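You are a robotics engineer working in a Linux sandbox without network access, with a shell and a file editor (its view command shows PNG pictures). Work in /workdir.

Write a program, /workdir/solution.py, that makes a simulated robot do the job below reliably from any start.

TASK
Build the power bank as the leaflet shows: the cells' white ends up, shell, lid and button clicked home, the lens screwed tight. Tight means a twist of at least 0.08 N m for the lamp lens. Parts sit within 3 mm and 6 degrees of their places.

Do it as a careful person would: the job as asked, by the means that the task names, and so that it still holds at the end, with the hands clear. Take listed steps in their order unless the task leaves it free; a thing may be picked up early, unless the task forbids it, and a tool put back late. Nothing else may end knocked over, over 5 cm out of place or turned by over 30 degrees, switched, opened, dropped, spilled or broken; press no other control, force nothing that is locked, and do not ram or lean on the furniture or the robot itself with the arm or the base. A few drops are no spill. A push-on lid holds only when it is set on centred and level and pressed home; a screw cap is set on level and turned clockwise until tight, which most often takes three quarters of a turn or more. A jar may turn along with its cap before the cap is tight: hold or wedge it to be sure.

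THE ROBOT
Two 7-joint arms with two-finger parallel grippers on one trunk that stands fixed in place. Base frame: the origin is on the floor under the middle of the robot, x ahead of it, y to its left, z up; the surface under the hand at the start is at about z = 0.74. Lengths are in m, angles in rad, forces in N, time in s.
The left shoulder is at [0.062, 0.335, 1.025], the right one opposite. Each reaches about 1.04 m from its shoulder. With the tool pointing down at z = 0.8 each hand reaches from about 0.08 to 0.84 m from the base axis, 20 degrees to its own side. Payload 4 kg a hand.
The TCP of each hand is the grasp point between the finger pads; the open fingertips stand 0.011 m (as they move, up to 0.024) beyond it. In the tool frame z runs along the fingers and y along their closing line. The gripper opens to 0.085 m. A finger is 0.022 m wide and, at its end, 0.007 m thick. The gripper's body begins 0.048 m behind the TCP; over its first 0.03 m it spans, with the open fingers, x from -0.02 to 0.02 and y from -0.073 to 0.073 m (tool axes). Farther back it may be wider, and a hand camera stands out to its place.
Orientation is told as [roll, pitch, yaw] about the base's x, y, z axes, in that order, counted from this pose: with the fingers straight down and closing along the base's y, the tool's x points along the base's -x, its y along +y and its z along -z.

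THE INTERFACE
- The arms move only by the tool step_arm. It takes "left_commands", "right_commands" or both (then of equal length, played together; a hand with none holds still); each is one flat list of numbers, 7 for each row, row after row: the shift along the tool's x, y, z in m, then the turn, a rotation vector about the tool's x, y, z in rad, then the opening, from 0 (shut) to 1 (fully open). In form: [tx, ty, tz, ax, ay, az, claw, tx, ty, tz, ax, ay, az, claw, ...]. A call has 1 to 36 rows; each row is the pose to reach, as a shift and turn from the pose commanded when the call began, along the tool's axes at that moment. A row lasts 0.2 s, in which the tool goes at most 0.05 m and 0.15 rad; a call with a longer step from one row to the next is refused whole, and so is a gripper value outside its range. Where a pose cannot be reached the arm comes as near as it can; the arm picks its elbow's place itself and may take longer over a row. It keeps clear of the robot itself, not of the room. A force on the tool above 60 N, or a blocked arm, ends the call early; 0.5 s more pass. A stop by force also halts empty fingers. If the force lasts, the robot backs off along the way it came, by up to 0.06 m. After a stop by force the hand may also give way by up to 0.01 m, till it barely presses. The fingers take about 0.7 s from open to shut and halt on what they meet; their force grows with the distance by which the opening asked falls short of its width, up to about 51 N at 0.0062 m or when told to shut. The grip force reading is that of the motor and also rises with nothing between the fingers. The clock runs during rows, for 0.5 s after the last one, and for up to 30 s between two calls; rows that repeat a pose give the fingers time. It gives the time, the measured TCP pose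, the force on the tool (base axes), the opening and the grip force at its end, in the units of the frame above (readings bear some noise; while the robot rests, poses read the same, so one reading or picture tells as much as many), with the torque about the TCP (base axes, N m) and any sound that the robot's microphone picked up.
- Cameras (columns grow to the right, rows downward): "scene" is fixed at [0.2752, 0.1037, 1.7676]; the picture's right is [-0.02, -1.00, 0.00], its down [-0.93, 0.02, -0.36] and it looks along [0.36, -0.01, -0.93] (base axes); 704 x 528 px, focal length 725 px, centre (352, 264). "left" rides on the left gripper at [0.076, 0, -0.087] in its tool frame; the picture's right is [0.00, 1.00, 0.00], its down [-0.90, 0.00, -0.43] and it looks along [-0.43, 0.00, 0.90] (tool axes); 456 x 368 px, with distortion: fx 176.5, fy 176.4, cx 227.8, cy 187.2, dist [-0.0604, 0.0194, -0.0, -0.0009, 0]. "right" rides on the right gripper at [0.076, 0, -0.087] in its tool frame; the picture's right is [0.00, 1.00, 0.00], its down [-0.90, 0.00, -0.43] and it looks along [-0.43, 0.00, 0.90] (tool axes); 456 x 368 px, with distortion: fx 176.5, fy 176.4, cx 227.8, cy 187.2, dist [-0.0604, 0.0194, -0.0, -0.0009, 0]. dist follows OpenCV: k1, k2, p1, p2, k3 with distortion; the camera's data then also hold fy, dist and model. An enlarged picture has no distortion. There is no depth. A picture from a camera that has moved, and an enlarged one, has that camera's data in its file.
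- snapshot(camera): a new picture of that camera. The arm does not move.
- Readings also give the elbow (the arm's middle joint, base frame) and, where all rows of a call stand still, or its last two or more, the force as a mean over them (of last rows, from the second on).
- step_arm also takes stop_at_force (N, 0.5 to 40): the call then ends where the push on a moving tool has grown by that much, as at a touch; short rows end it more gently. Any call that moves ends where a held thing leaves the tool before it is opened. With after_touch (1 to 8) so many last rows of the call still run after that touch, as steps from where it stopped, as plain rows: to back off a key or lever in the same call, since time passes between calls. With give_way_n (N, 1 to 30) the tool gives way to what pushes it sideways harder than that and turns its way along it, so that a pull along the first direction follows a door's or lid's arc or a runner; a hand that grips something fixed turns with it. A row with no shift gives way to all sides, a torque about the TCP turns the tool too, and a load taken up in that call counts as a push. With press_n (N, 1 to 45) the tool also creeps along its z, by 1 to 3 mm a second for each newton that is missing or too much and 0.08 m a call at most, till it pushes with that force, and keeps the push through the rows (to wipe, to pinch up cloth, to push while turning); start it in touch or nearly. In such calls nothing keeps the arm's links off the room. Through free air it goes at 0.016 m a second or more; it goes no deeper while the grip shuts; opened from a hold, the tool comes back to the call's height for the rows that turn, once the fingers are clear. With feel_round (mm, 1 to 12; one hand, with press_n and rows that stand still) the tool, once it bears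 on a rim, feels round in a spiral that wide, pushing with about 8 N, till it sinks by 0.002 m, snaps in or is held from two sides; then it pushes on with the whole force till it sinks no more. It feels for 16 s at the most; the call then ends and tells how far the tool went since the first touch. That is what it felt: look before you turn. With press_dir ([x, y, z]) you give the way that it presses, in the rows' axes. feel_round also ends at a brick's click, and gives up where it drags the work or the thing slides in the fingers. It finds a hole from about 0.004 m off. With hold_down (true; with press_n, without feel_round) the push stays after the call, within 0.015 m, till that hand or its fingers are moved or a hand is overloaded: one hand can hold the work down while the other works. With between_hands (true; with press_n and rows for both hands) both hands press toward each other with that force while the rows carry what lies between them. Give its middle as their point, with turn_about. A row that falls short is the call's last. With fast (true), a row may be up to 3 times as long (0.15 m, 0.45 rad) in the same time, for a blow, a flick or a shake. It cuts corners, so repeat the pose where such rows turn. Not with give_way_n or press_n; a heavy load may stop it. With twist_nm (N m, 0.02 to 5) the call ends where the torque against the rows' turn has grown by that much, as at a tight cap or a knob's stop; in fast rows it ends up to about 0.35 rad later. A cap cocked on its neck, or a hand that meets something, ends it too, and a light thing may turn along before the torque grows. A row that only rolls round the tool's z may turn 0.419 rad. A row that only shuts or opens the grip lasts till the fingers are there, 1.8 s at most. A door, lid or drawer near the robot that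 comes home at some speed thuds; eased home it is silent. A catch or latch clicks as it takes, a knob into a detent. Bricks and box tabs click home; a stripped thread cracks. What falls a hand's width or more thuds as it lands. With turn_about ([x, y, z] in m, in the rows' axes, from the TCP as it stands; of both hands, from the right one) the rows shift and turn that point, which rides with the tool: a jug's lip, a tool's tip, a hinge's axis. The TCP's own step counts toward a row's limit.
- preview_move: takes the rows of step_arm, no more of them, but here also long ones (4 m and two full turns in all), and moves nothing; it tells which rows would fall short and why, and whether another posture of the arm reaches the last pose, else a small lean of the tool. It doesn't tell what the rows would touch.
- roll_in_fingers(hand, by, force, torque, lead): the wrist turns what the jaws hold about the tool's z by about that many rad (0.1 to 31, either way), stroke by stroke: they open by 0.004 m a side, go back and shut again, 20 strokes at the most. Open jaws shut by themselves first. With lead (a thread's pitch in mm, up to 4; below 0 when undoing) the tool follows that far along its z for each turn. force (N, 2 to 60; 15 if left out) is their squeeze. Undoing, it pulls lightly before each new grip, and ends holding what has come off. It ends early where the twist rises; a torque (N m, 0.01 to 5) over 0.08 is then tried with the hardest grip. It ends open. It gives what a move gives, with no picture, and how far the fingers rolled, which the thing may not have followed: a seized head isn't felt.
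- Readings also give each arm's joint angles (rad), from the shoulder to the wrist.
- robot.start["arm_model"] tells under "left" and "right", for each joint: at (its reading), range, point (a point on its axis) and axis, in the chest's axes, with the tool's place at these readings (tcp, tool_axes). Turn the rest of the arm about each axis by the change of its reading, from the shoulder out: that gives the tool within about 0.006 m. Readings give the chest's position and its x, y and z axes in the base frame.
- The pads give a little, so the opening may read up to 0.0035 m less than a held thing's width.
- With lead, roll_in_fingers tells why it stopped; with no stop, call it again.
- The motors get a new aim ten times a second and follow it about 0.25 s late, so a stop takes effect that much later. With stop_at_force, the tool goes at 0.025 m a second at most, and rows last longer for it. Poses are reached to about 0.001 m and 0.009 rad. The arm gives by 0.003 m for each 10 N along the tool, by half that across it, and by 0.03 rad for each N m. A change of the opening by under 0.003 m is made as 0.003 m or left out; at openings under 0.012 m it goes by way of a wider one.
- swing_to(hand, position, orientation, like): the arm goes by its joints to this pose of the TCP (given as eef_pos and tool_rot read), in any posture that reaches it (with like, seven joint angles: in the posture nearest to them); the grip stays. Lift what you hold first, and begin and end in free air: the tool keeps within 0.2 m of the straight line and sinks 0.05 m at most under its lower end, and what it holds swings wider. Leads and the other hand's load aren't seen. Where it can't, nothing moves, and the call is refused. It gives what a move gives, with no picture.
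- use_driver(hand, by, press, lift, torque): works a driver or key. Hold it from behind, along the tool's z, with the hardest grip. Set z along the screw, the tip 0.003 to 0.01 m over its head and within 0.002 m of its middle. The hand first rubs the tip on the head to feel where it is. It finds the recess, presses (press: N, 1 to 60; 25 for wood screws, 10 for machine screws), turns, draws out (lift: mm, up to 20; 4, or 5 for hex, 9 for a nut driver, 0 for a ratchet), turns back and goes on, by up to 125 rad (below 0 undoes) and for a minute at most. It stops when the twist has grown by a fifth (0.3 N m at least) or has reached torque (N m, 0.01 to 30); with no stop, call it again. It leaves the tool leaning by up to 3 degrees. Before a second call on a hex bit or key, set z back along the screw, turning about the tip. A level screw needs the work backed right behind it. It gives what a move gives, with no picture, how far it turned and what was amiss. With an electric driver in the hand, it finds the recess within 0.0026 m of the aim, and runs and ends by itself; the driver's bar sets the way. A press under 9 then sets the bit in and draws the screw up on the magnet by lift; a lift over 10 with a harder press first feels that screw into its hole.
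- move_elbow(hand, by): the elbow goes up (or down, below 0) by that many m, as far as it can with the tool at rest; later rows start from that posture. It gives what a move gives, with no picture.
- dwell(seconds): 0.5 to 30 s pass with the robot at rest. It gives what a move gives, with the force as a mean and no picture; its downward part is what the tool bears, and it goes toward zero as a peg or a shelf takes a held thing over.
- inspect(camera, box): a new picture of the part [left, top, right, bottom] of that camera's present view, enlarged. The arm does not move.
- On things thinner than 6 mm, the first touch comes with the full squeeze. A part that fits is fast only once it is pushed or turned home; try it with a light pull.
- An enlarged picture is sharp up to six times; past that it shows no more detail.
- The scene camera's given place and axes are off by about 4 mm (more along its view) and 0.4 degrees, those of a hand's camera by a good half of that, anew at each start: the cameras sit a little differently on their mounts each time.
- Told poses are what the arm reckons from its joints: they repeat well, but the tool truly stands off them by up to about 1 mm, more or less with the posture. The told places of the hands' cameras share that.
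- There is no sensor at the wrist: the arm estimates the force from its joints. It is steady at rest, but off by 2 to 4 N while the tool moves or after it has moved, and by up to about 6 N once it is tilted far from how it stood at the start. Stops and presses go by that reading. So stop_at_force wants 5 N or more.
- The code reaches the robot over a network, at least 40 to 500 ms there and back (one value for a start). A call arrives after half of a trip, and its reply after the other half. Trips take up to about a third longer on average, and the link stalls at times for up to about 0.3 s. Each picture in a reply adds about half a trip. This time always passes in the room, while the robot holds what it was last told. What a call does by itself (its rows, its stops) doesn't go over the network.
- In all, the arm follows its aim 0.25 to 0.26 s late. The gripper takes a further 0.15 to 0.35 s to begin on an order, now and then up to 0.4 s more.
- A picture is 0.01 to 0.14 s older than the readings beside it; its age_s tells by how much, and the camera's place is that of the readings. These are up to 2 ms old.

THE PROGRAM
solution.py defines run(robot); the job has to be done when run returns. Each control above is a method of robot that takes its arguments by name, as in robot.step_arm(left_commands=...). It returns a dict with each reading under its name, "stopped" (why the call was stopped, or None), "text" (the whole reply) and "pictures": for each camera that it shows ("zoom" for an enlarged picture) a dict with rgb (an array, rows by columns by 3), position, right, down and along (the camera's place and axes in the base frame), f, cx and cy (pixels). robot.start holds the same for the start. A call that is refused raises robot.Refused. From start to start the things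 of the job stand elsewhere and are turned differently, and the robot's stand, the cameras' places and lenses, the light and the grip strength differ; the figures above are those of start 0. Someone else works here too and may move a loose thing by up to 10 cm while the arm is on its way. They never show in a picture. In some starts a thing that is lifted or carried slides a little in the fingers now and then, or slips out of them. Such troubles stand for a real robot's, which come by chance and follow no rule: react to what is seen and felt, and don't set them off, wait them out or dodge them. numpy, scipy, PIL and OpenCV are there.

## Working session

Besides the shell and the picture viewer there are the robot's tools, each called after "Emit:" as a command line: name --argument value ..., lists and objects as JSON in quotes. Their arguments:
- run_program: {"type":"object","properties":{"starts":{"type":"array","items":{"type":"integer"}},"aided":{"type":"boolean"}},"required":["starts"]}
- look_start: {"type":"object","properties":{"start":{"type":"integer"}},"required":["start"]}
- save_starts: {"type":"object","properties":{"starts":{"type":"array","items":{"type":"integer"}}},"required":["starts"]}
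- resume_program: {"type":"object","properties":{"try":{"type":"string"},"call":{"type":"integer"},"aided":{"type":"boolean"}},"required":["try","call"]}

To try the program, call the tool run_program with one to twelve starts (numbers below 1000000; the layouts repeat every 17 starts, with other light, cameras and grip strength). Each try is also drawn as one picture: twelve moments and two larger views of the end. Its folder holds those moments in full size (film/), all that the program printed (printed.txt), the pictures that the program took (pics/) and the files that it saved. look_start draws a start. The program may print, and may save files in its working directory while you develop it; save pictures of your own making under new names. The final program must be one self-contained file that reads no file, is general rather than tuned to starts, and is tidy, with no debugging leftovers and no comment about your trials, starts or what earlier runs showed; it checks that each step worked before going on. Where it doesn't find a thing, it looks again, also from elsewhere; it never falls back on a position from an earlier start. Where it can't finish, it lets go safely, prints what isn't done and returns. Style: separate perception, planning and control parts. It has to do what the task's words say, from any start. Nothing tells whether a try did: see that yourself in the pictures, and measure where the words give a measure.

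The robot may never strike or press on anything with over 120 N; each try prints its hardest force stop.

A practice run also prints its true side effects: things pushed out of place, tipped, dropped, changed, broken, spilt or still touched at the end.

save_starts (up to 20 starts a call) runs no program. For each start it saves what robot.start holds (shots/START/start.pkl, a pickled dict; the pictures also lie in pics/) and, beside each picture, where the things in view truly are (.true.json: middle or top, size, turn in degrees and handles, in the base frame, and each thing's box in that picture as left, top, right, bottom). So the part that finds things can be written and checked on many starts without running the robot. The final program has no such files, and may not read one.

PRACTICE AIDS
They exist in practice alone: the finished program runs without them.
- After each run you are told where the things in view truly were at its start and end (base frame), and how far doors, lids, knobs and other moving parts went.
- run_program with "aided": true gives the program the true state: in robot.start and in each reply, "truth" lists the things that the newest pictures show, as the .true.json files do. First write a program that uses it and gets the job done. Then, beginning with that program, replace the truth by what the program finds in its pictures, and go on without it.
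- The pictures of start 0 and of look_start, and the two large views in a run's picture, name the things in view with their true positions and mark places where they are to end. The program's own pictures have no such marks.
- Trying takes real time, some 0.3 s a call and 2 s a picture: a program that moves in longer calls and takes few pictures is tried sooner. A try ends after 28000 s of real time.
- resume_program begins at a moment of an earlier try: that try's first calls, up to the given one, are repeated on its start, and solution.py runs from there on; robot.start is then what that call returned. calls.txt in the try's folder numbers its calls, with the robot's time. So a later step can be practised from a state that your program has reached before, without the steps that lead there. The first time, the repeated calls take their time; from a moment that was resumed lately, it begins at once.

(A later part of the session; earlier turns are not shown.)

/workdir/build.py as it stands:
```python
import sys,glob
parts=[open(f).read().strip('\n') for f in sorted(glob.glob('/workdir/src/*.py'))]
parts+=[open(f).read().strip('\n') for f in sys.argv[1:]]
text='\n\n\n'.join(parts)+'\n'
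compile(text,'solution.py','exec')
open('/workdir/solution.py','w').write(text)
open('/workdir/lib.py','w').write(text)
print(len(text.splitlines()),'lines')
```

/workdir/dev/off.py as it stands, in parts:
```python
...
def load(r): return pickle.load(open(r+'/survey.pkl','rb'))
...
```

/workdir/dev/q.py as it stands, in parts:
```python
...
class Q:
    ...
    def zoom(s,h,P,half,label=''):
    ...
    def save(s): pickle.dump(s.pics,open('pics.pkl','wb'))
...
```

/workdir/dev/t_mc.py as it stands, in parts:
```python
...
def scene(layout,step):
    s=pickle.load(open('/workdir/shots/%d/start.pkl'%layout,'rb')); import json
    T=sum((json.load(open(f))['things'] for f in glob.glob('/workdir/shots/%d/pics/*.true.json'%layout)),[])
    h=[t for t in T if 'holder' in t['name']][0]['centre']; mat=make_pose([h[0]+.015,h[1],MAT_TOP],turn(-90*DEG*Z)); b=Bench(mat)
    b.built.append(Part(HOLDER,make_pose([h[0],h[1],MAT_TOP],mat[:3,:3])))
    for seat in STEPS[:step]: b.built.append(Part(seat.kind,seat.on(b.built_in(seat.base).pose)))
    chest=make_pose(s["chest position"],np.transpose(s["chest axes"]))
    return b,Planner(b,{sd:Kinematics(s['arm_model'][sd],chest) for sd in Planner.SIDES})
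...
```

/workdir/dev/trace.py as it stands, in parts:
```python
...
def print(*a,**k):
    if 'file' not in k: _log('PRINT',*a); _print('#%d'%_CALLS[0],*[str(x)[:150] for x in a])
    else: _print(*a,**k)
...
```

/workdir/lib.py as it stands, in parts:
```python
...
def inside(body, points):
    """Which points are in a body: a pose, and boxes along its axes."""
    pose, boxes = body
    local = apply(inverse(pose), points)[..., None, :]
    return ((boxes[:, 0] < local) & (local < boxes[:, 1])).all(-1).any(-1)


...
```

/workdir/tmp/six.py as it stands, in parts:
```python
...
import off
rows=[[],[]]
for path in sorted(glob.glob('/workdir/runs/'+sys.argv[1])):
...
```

```bash
cd /workdir && cat runs/028_start101/pics/019_zoom.json; echo; sed -n 1,60p dev/off.py; grep -c roll_in runs/028_start1*/calls.txt
```

```text
{"position": [0.5791, 0.2755, 1.1362], "right": [-1.0, 0.0043, -0.0022], "down": [0.0029, 0.9032, 0.4293], "along": [0.0038, 0.4293, -0.9032], "f": 1038.1, "cx": 58.7, "cy": 432.6, "age_s": 0.072}
# offline helpers
import sys,pickle,glob,time; sys.path.insert(0,'/workdir')
from lib import *
import lib
from PIL import Image
np.set_printoptions(suppress=True,precision=2,linewidth=170,legacy='1.25')
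RUNS=sorted(glob.glob('/workdir/runs/01[12]_*'),key=lambda r:int(r.split('start')[1]))
def load(r): return pickle.load(open(r+'/survey.pkl','rb'))
def mk(p,mount=CAMERA_MOUNT,gains=(1,1,1)): return View(p['pic'],p['pose']@mount,p['pose'],p['w'],gains)
def draw(view,parts,scale=1):
    im=cv2.resize(view.rgb.astype(np.uint8),None,fx=scale,fy=scale,interpolation=cv2.INTER_CUBIC)
    if parts:
        m=visible_outline(view,parts)
        for p in view.project(m.points): cv2.circle(im,tuple(np.round(((p+.5)*scale-.5)*16).astype(int)),14,(255,0,255),-1,cv2.LINE_AA,4)
    return im
def label(im,text):
    im=np.ascontiguousarray(im); cv2.putText(im,text,(3,14),0,.5,(0,0,0),3); cv2.putText(im,text,(3,14),0,.5,(255,255,0),1); return im
def sheet(ims,nc,out='/workdir/tmp/a.png',sc=1):
    ims=[cv2.resize(i,None,fx=sc,fy=sc,interpolation=cv2.INTER_AREA) for i in ims]
    w=max(i.shape[1] for i in ims); h=max(i.shape[0] for i in ims)
    W=Image.new('RGB',(w*nc,h*((len(ims)+nc-1)//nc)))
    for k,i in enumerate(ims): W.paste(Image.fromarray(i),((k%nc)*w,(k//nc)*h))
    W.save(out)
U6=np.r_[[MM]*3,[DEG]*3]
KINDS={k.name:k for k in (HOLDER,CELL,COVER,BOARD,SHELL,LID,LENS,BUTTON,STAND)}
_RC={}
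def rec(run):
    if run not in _RC: _RC[run]={r['n']:r for r in pickle.load(open(glob.glob('/workdir/runs/'+run+'/rec.pkl')[0],'rb')) if 'n' in r}
    return _RC[run]
def rview(r):
    v=View(dict(rgb=cv2.imdecode(r['jpg'],1),f=r['f'],cx=r['c'][0]+.5,cy=r['c'][1]+.5),r['camera'],r['tool'],0.05,np.ones(3)); v.fingers=r['fingers']
    if 'others' in r: v.parts=[Part(KINDS[k],p) for k,p in r['others']]
    else: v.parts=[Part(k,p) for p,b in r['bodies'] for k in KINDS.values() if (k.boxes.shape==b.shape and np.allclose(k.boxes,b)) or (k is HOLDER and abs(b[0,1,0]-.05)<1e-6)]
    return v,[Part(KINDS[k],p) for k,p in r['parts']]
def show(items,nc=3,sc=1,out='/workdir/tmp/a.png'):
    ims=[]
    for run,n in items:
        r=rec(run)[n]; v,p=rview(r); ims.append(label(draw(v,[q for q in p if q.kind.patches],1),'%s %d %s'%(run,n,r['tag'])))
    sheet(ims,nc,out,sc)
def terr(p,truth):
    ts=[t for t in truth or [] if p.kind.name in t['name'] and (p.kind is not CELL or 'lith' in t['name'])]
    if not ts: return np.full(3,np.nan),np.nan
    t=min(ts,key=lambda t:np.linalg.norm(p.middle-t['centre'])); return (p.middle-t['centre'])*1e3,t['tilt']
def tilt(p): return round(angle_between(p.pose[:3,2],Z)/DEG)
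def world(run,n,nbuilt=None):
    """Bench and planner as they were at sweep record n."""
    r=rec(run)[n]; assert r['tag']=='sweep'; b=Bench(r['mat'])
    for k,p in r['parts']:
        part=Part(KINDS[k],p,True)
        if part.kind is STAND: b.fixtures.append(part)
        elif part.kind is HOLDER or b.built: b.built.append(part)
        else: b.loose.append(part)
    s=pickle.load(open('/workdir/shots/%d/start.pkl'%(int(run.split('start')[1])%17),'rb'))
    chest=make_pose(s["chest position"],np.transpose(s["chest axes"]))
    return b,Planner(b,{sd:Kinematics(s['arm_model'][sd],chest) for sd in Planner.SIDES})
def sweep_at(run,call):
    import re
    ls=[l.split() for l in open(glob.glob('/workdir/runs/'+run+'/trace.txt')[0]) if ' sweep <' in l]
    return int([l for l in ls if int(l[0])<=call][-1][-1].strip('<>'))
def fixup(vs,b):
runs/028_start100/calls.txt:1
runs/028_start101/calls.txt:1
runs/028_start102/calls.txt:1
runs/028_start103/calls.txt:1
runs/028_start104/calls.txt:1
runs/028_start105/calls.txt:1
runs/028_start106/calls.txt:1
runs/028_start107/calls.txt:1
runs/028_start108/calls.txt:1
runs/028_start109/calls.txt:1
runs/028_start110/calls.txt:1
runs/028_start111/calls.txt:1
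```

```bash
cd /workdir && cat > tmp/inside.py <<'EOF'
# inside.py RUNGLOB : plain runs. For each, top-down rectified crops of the build: best "six white ends", best cover, best board
import sys,glob,json,os,re,pickle,numpy as np,cv2
from PIL import Image
def holder_xy(start):
    f=glob.glob('/workdir/shots/%d/pics/*scene.true.json'%(start%17))[0]
    t=json.load(open(f)); t=t if isinstance(t,list) else t.get('things',t)
    h=[x for x in t if 'holder' in x['name']][0]
    return np.array(h.get('centre') or h.get('middle'))[:2]
S=170;R=.055
def rect(png,xy,z):
    c=json.load(open(png[:-4]+'.json')); 
    g=(np.indices((S,S))+.5)/S*2*R-R
    P=np.stack([xy[0]-g[0],xy[1]-g[1],np.full((S,S),z)],-1)-c['position']
    d=P@c['along']; u=(P@c['right'])/d*c['f']+c['cx']-.5; v=(P@c['down'])/d*c['f']+c['cy']-.5
    if d.min()<.03 or c['f']/d.mean()<1500: return None
    im=np.array(Image.open(png).convert('RGB'))
    k=slice(S//2-50,S//2+50); j=slice(S//2-32,S//2+32)
    if u[j,k].min()<0 or v[j,k].min()<0 or u[j,k].max()>im.shape[1] or v[j,k].max()>im.shape[0]: return None
    return cv2.remap(cv2.GaussianBlur(im,(0,0),.8),u.astype('f4'),v.astype('f4'),cv2.INTER_LINEAR)
def at(im,dx,dy,r=3):
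    i=int(S/2-dx/R*S/2); j=int(S/2-dy/R*S/2); return im[i-r:i+r+1,j-r:j+r+1].reshape(-1,3).mean(0)
rows=[[],[],[]]
for run in sorted(glob.glob('/workdir/runs/'+sys.argv[1]),key=lambda r:int(r.split('start')[1])):
    start=int(run.split('start')[1]); xy=holder_xy(start); ims=[]
    for png in sorted(glob.glob(run+'/pics/*zoom.png'),key=lambda p:int(os.path.basename(p).split('_')[0])):
        im=rect(png,xy,.8155)
        if im is not None: ims.append((int(os.path.basename(png).split('_')[0]),im,png))
    white=[min(at(im,dx,dy).min() for dx in(-.0115,.0115) for dy in(-.024,0,.024)) for _,im,_ in ims]
    k=int(np.argmax(white))
    def green(im): 
        c=np.array([at(im,dx,dy) for dx in(-.014,) for dy in(-.02,-.01,0,.01,.02)]); return (c[:,1]-np.maximum(c[:,0],c[:,2])).min()
    later=[(n,rect(p,xy,.826)) for n,_,p in ims[k+1:]]; later=[(n,im) for n,im in later if im is not None]
    g=[green(im) for n,im in later]; b=[i for i,x in enumerate(g) if x>.6*max(g)]
    for row,(n,im) in zip(rows,[ims[k][:2],later[max(b[0]-1,0)],later[b[-1]]]):
        im=np.ascontiguousarray(im); t='%d:%d'%(start,n); cv2.putText(im,t,(3,14),0,.5,(0,0,0),3); cv2.putText(im,t,(3,14),0,.5,(255,255,0),1); row.append(im)
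n=len(rows[0]); h=(n+1)//2; blank=np.zeros((S,S,3),'u1')
out=[np.hstack((r[a:a+h]+[blank])[:h]) for a in (0,h) for r in rows]
Image.fromarray(np.vstack(out)).save('/workdir/tmp/a.png')
EOF
ls shots | tr '\n' ' '; ls shots/0/pics; head -c 600 shots/0/pics/*scene.true.json; python3 tmp/inside.py '028_*'
```

```text
0 1 10 11 12 13 14 15 16 2 3 4 5 6 7 8 9 000_left.json
000_left.png
000_left.true.json
000_right.json
000_right.png
000_right.true.json
000_scene.json
000_scene.png
000_scene.true.json
{"time_s": 0.0, "things": [{"name": "lithium cell", "centre": [0.587, 0.458, 0.778], "size": [0.018, 0.018, 0.065], "yaw": -87.0, "tilt": 0, "foot_top_z": [0.746, 0.811]}, {"name": "lithium cell", "centre": [0.518, -0.009, 0.778], "size": [0.018, 0.018, 0.065], "yaw": -137.0, "tilt": 0, "foot_top_z": [0.746, 0.811], "box": [420, 338, 437, 362]}, {"name": "lithium cell", "centre": [0.522, 0.434, 0.778], "size": [0.018, 0.018, 0.065], "yaw": 77.0, "tilt": 0, "foot_top_z": [0.746, 0.811], "box": [97, 343, 123, 367]}, {"name": "lithium cell", "centre": [0.616, 0.251, 0.778], "size": [0.018, 0.018,
```

View /workdir/tmp/a.png

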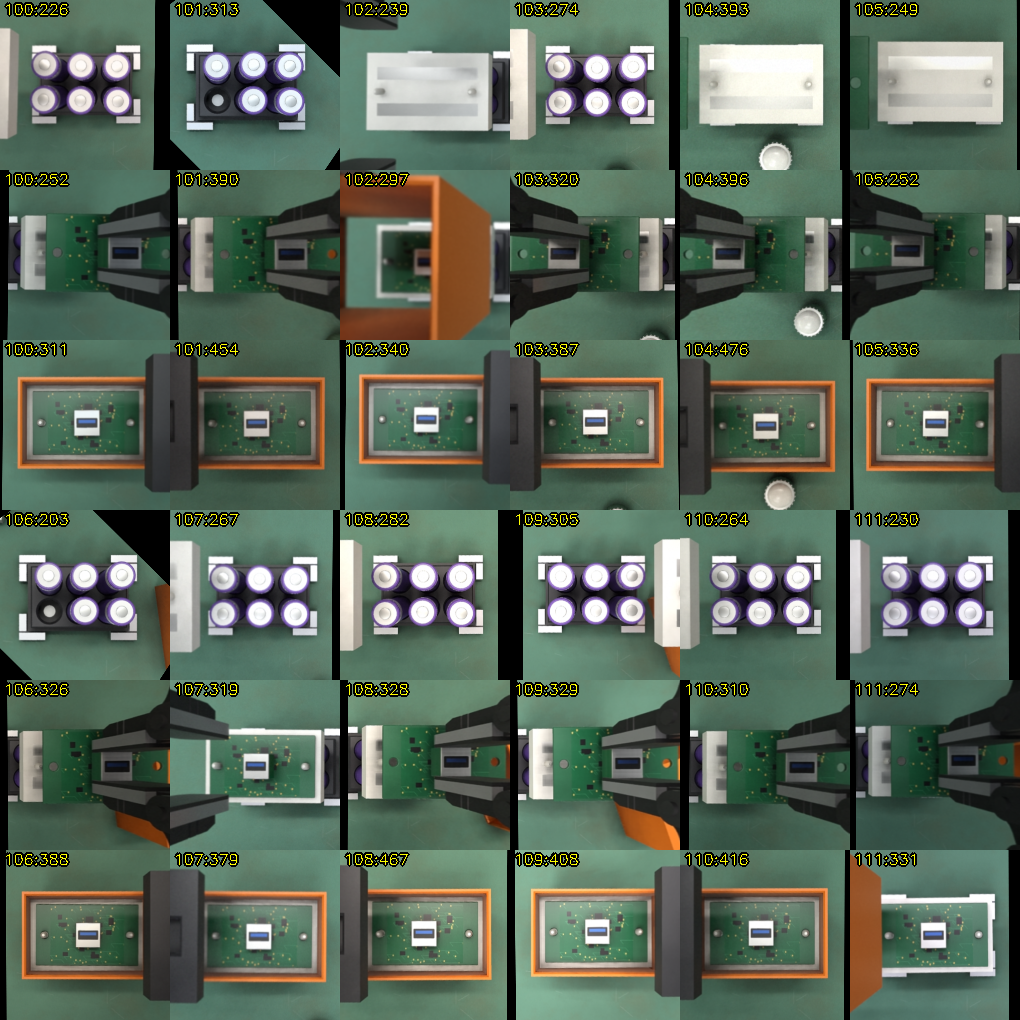

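```bash
cd /workdir && python3 - <<'EOF'
s=open('tmp/inside.py').read()
s=s.replace("""    k=int(np.argmax(white))
""","""    def purple(im):
        c=im[S//2-35:S//2+35,S//2-55:S//2+55].astype(int); return ((c[...,2]>c[...,1]+25)&(c[...,0]>c[...,1])).mean()
    def lit(im):
        c=im[S//2-35:S//2+35,S//2-55:S//2+55].astype(int); return ((c.min(-1)>150).mean())
    ks=[i for i,(_,im,_) in enumerate(ims) if purple(im)>.15 and .15<lit(im)<.5 and white[i]>90]
    k=ks[-1]
""")
s=s.replace("zip(rows,[ims[k][:2],later[max(b[0]-1,0)],later[b[-1]]])","zip(rows,[ims[k][:2],later[b[-1]]])").replace("rows=[[],[],[]]","rows=[[],[]]")
open('tmp/inside.py','w').write(s)
EOF
python3 tmp/inside.py '028_*'
```

```text
(no output)
```

View /workdir/tmp/a.png

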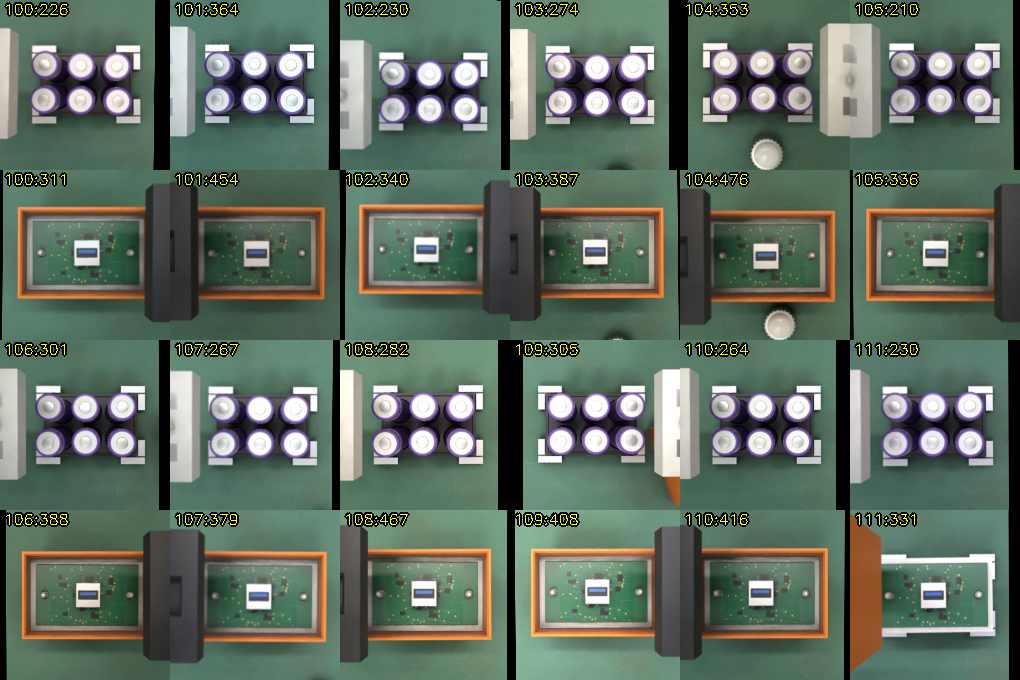

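```bash
cd /workdir && ls runs/028_start101/film; python3 - <<'EOF'
from PIL import Image
import glob
print([ (f.split('/')[-1],Image.open(f).size) for f in sorted(glob.glob('runs/028_start101/film/*'))][-4:], Image.open('runs/028_start101/film.png').size)
EOF
cat src/f_arm.py src/a_geometry.py
```

```text
00_0s.png
01_39s.png
02_77s.png
03_129s.png
04_190s.png
05_276s.png
06_401s.png
07_558s.png
08_732s.png
09_906s.png
10_1060s.png
11_1218s.png
[('08_732s.png', (640, 400)), ('09_906s.png', (640, 400)), ('10_1060s.png', (640, 400)), ('11_1218s.png', (640, 400))] (1280, 1000)
# ======================================================================================== control

class Arm:
    """One arm with its gripper and camera."""

    ROW_TIME, ROW_SHIFT, ROW_TURN, CALL_TURN, TOUCH = 0.2, 0.042, 0.14, 2.6, 9.0

    def __init__(self, robot, side):
        self.robot, self.side = robot, side
        chest = make_pose(robot.start["chest position"], np.transpose(robot.start["chest axes"]))
        self.kinematics = Kinematics(robot.start["arm_model"][side], chest)
        self.lens = robot.start["pictures"][side]
        self.mount, self.gains, self.reading_error = CAMERA_MOUNT, np.ones(3), np.zeros(3)
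        self.opening, self.snaps = FULL_OPENING, 0
        self._note(robot.start)

    def _note(self, reply):
        rotation = Rotation.from_euler("xyz", reply[self.side + "_tool_rot"]).as_matrix() @ TOOL_DOWN
        self.pose = make_pose(reply[self.side + "_eef_pos"] + self.reading_error, rotation)
        self.joints, self.width = np.array(reply[self.side + "_joint angles"]), reply[self.side + "_width"]
        self.snaps += "snap" in reply.get("text", "").partition("heard:")[2]
        return reply

    def _call(self, control, **arguments):
        try:
            return getattr(self.robot, control)(**arguments)
        except self.robot.Refused as refusal:
            raise Trouble(f"{control} was refused: {refusal}") from None

    def play(self, poses, **guards):
        """Runs the tool through the poses, one a row; returns why it stopped early, if it did."""
        poses, stopped = list(poses), None
        while poses and not stopped:
            step = difference(self.pose, poses[0])
            if np.linalg.norm(step[:3]) > 0.0499 or np.linalg.norm(step[3:]) > 0.1499:
                return "the arm fell short of its path"
            rows = []
            while poses and len(rows) < 36 and np.linalg.norm(difference(self.pose, poses[0])[3:]) < self.CALL_TURN:
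                rows += [[*difference(self.pose, poses.pop(0)), self.opening / FULL_OPENING]]
            reply = self._call("step_arm", **{self.side + "_commands": np.ravel(rows).tolist()}, **guards)
            stopped = self._note(reply)["stopped"]
        return stopped

    def line(self, start, goal, pace=1.0, roll=None):
        """Poses, a row apart and easing in and out, on the straight way to a goal."""
        tilt, short_roll = tilt_and_roll(start, goal)
        roll = short_roll if roll is None else roll
        shift_rows, tilt_rows = distance(start, goal) / self.ROW_SHIFT, np.linalg.norm(tilt) / self.ROW_TURN
        rows = np.hypot(tilt_rows, max(shift_rows, abs(roll) / self.ROW_TURN))
        speeds = np.r_[0.5, np.ones(int(rows / pace)), 0.5]
        return between(start, goal, np.cumsum(speeds) / speeds.sum(), roll)

    def move(self, goal, pace=1.0, **guards):
        return self.play([*self.line(self.pose, goal, pace), goal, goal], **guards)

    def set_opening(self, opening):
        self.opening = float(np.clip(opening, 0, FULL_OPENING))
        return self.play([self.pose] * 2)

    def feel_to(self, goal, near, speed=0.012):
        """Moves slowly to a goal or until the tool touches something; tells whether it came that near to the goal.

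        The force reading is rough, so a touch farther off counts only once it is felt twice at the same place.
        """
        for _ in range(4):
            start = self.pose
            stopped = self.move(goal, speed * self.ROW_TIME / self.ROW_SHIFT, stop_at_force=self.TOUCH) or ""
            if distance(self.pose, goal) < near or distance(self.pose, start) < MM or "force" not in stopped:
                break
        return distance(self.pose, goal) < near

    def press_until_click(self):
        """Presses along the fingers, harder and harder; tells whether something clicked."""
        snaps = self.snaps
        for force in (15, 25, 32, 39, 45):
            if self.snaps == snaps:
                self.play([self.pose] * 8, press_n=force)
        return self.snaps > snaps

    def screw(self, angle, torque, pitch):
        """Turns what is between the fingers by up to an angle; returns how far, and why it stopped sooner if it did."""
        turned, way, stopped = 0.0, float(np.sign(angle)), None
        while turned < abs(angle) - 0.1 and not stopped:
            reply = self._note(self._call("roll_in_fingers", hand=self.side, by=angle - way * turned, force=15,
                                          torque=torque, lead=way * pitch / MM))
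            turned, stopped = turned + max(abs(reply["fingers rolled"]), 0.1), reply["stopped"]
        return turned, stopped or ""

    def swing(self, goal):
        """Goes by the joints into the elbow-up posture at a goal."""
        angles = Rotation.from_matrix(goal[:3, :3] @ TOOL_DOWN).as_euler("xyz")
        self._note(self._call("swing_to", hand=self.side, position=goal[:3, 3].tolist(), orientation=angles.tolist(),
                              like=self.kinematics.joints(goal).tolist()))

    def wound_up(self):
        """Whether the joints have drifted far from the elbow-up posture."""
        return np.abs(self.joints - self.kinematics.joints(self.pose)).max() > 1.3

    def look(self, points):
        """An enlarged picture that takes in the points. Its camera's pose tells the tool's better than readings do."""
        local = apply(inverse(self.pose @ self.mount), points)
        flat = local[:, :2] / np.maximum(local[:, 2:], 0.3 * np.linalg.norm(local, axis=1, keepdims=True))
        squared = (flat ** 2).sum(1, keepdims=True).clip(0, 3)
        k1, k2 = self.lens["dist"][:2]
        pixels = self.lens["f"] * flat * (1 + k1 * squared + k2 * squared ** 2) + [self.lens["cx"], self.lens["cy"]]
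        full = np.array(self.lens["rgb"].shape[1::-1])
        pixels = pixels.clip(0, full)
        size = full * np.clip((np.ptp(pixels, axis=0) / full).max(), 1 / 6, 1)
        corner = np.clip((pixels.min(0) + pixels.max(0) - size) / 2, 0, full - size)
        window = np.r_[corner, corner + size].round().astype(int).tolist()
        picture = self._call("inspect", camera=self.side, box=window)["pictures"]["zoom"]
        axes = Rotation.from_matrix(np.transpose([picture["right"], picture["down"], picture["along"]])).as_matrix()
        tool = make_pose(picture["position"], axes) @ inverse(CAMERA_MOUNT)
        self.reading_error = self.reading_error + tool[:3, 3] - self.pose[:3, 3]
        self.pose = tool
        return View(picture, tool @ self.mount, tool, self.width, self.gains)

    def look_at(self, point, radius):
        return self.look(point + radius * circle(2 / MM, 0, count=8) @ (self.pose @ self.mount)[:3, :3].T)

    def look_wide(self):
        return self.look(apply(self.pose @ self.mount, rectangle(6, 6, 1)))

    def calibrate(self):
        """Finds how the camera sits on the gripper."""
        for opening in (0.059, 0.045, 0.07):
            self.set_opening(opening)
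            tip, side = fingertip(opening), opening / 2 + 0.016
            pads = box_corners([0.011, -side, tip - 0.045], [0.011, side, tip + 0.006])
            mount = calibrate(self.look(apply(self.pose, pads)), self.width)
            if mount is not None:
                self.mount = mount
                return
        raise Trouble(f"the {self.side} camera does not show its fingers")
"""Builds the power bank: cells, contact cover, board, shell, lid, lens and button.

Perception finds the parts by colour and fits their known shapes to the edges in the hand cameras'
pictures. Planning picks arm, grip and set-down places that are in reach and clear of everything else.
Control carries that out with guarded moves and checks every step by sight, touch and sound.
Poses are 4 x 4 matrices, lengths are in metres.
"""
import copy
import functools
import itertools
from collections import Counter
from dataclasses import dataclass, replace

import cv2
import numpy as np
from scipy.spatial.transform import Rotation

MM = 0.001
DEG = np.pi / 180
X, Y, Z = np.eye(3)
TOOL_DOWN = np.diag([-1.0, 1.0, -1.0])


class Trouble(Exception):
    """Something did not work out, and may be tried again."""


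class Failure(Exception):
    """The job cannot be finished."""


# ======================================================================================== geometry

def unit(v):
    return np.asarray(v, float) / np.linalg.norm(v)


def turn(vector):
    """Rotation matrix of a rotation vector."""
    return cv2.Rodrigues(np.asarray(vector, float))[0]


def turn_vector(rotation):
    return Rotation.from_matrix(rotation).as_rotvec()


def turn_onto(a, b):
    """The least rotation that takes direction a to direction b."""
    axis = np.cross(a, b)
    if np.linalg.norm(axis) < 1e-9:
        return np.eye(3) if np.dot(a, b) > 0 else turn(np.pi * unit(np.cross(a, [0.6, 0.8, 0.1])))
    return turn(unit(axis) * angle_between(a, b))


def angle_between(a, b):
    return float(np.arctan2(np.linalg.norm(np.cross(a, b)), np.dot(a, b)))


def wrap(angle):
    return (angle + np.pi) % (2 * np.pi) - np.pi


def make_pose(position=(0, 0, 0), rotation=None):
    pose = np.eye(4)
    pose[:3, 3] = position
    if rotation is not None:
        pose[:3, :3] = rotation
    return pose


def inverse(pose):
    return make_pose(-pose[:3, :3].T @ pose[:3, 3], pose[:3, :3].T)


def apply(pose, points):
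    return np.asarray(points, float) @ pose[:3, :3].T + pose[:3, 3]


def shifted(pose, shift):
    """The pose moved along the axes of the frame that it is given in."""
    return make_pose(pose[:3, 3] + shift, pose[:3, :3])


def distance(a, b):
    return np.linalg.norm(a[:3, 3] - b[:3, 3])


def difference(a, b):
    """The shift and the turn (six numbers), along the axes of pose a, that take it to pose b."""
    relative = inverse(a) @ b
    return np.r_[relative[:3, 3], turn_vector(relative[:3, :3])]


def tool_down(position, yaw=0.0):
    return make_pose(position, turn(yaw * Z) @ TOOL_DOWN)


def box_corners(low, high):
    return np.array(list(itertools.product(*zip(low, high))), float)


def inside(body, points):
    """Which points are in a body: a pose, and boxes along its axes."""
    pose, boxes = body
    local = apply(inverse(pose), points)[..., None, :]
    return ((boxes[:, 0] < local) & (local < boxes[:, 1])).all(-1).any(-1)


def tilt_and_roll(start, goal):
    """The turn from one pose to another, split into a tilt of the z axis and a roll about it."""
    tilt = turn_onto(start[:3, 2], goal[:3, 2])
    rest = (tilt @ start[:3, :3]).T @ goal[:3, :3]
    return turn_vector(tilt), np.arctan2(rest[1, 0], rest[0, 0])


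def between(start, goal, shares, roll):
    """Poses at these shares of the straight way from start to goal, rolling about z by that much in all."""
    tilt, shift = tilt_and_roll(start, goal)[0], goal[:3, 3] - start[:3, 3]
    return [make_pose(start[:3, 3] + s * shift, turn(s * tilt) @ start[:3, :3] @ turn(s * roll * Z)) for s in shares]
```

View /workdir/runs/028_start101/film.png

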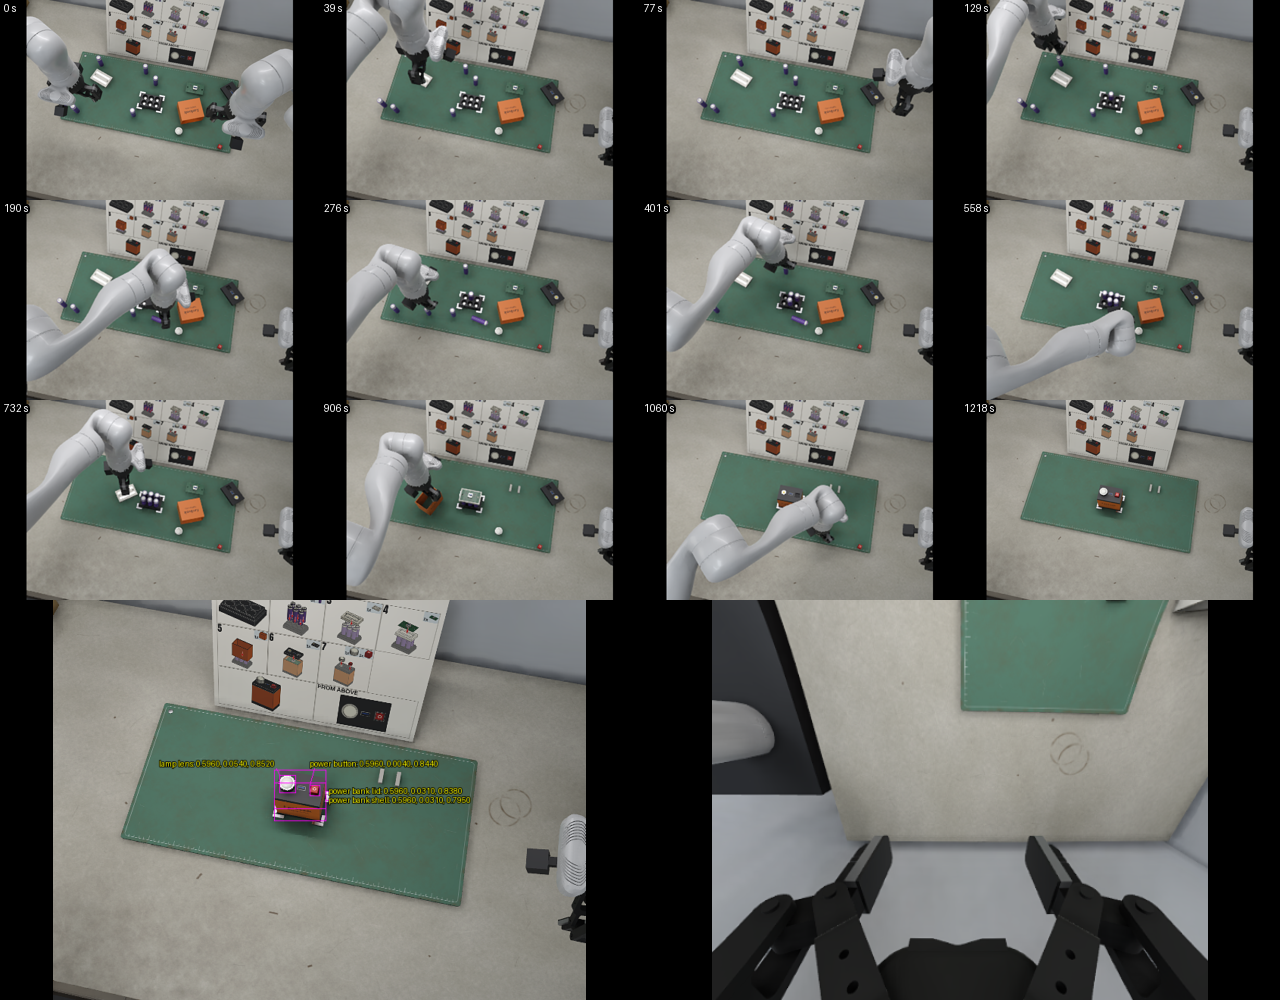

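```bash
cd /workdir && cat > tmp/pics.py <<'EOF'
# pics.py RUN from to [ncols] : montage of a plain run's own pictures
import sys,glob,os,numpy as np,cv2
from PIL import Image
run,a,b=sys.argv[1],int(sys.argv[2]),int(sys.argv[3]); nc=int(sys.argv[4]) if len(sys.argv)>4 else 6
fs=[f for f in sorted(glob.glob('/workdir/runs/%s/pics/*zoom.png'%run),key=lambda p:int(os.path.basename(p).split('_')[0])) if a<=int(os.path.basename(f).split('_')[0])<=b]
W,H=182,148; out=Image.new('RGB',(W*nc,H*((len(fs)+nc-1)//nc)))
for k,f in enumerate(fs):
    im=np.array(Image.open(f).convert('RGB').resize((W,H),Image.LANCZOS)); t=os.path.basename(f)[:-9]
    cv2.putText(im,t,(3,14),0,.5,(0,0,0),3); cv2.putText(im,t,(3,14),0,.5,(255,255,0),1); out.paste(Image.fromarray(im),(k%nc*W,k//nc*H))
out.save(sys.argv[5] if len(sys.argv)>5 else '/workdir/tmp/a.png'); print(len(fs))
EOF
grep -n roll_in runs/028_start107/calls.txt runs/028_start108/calls.txt; python3 tmp/pics.py 028_start107 410 470 6 tmp/a.png; python3 tmp/pics.py 028_start108 482 540 6 tmp/b.png
```

```text
runs/028_start107/calls.txt:369:369 811.5 s roll_in_fingers
runs/028_start108/calls.txt:513:513 1216.2 s roll_in_fingers
12
13
```

View /workdir/tmp/a.png

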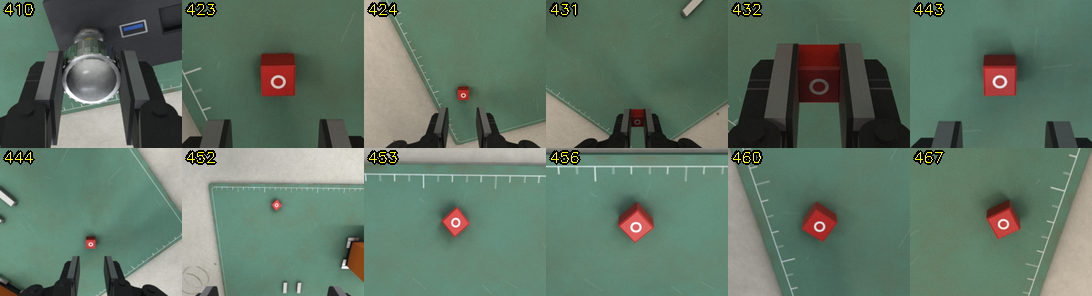

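View /workdir/tmp/b.png

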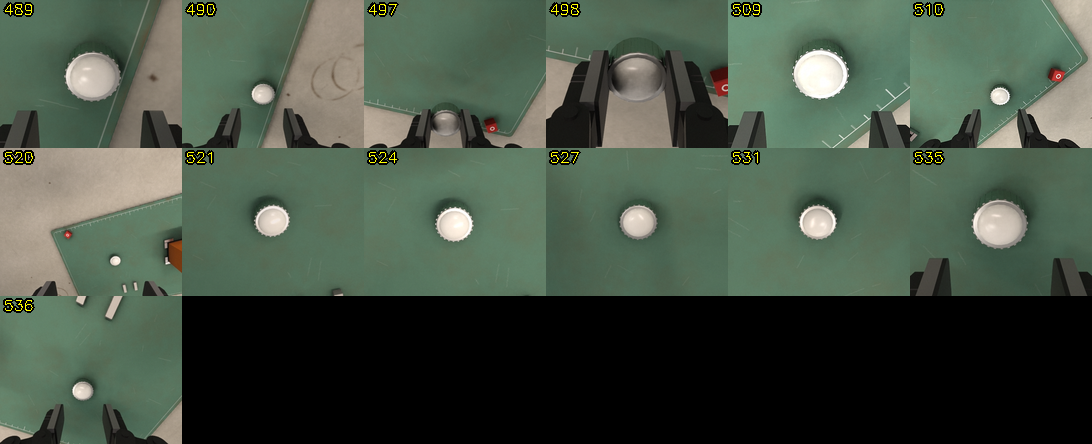

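```bash
cd /workdir
python3 build.py dev/trace.py && wc -l solution.py && df -h /workdir | tail -1 && du -sh runs && cat tmp/ev.sh
```

```text
2238 lines
2238 solution.py
/dev/vda        252G  7.2G   74G   9% /
5.7G	runs
#!/bin/bash
# ev.sh RUN from to : main events
awk -v a=${2:-0} -v b=${3:-9999} '$1>=a && $1<=b' /workdir/runs/$1/trace.txt | grep -E "LOCATE|DROP|PRINT|LEG|INSTALLED|checked|reply|swing" | sed 's/; the commanded pose is now the measured one//; s/  */ /g; s/\.[0-9]\([] ]\)/\1/g' | cut -c1-135
```

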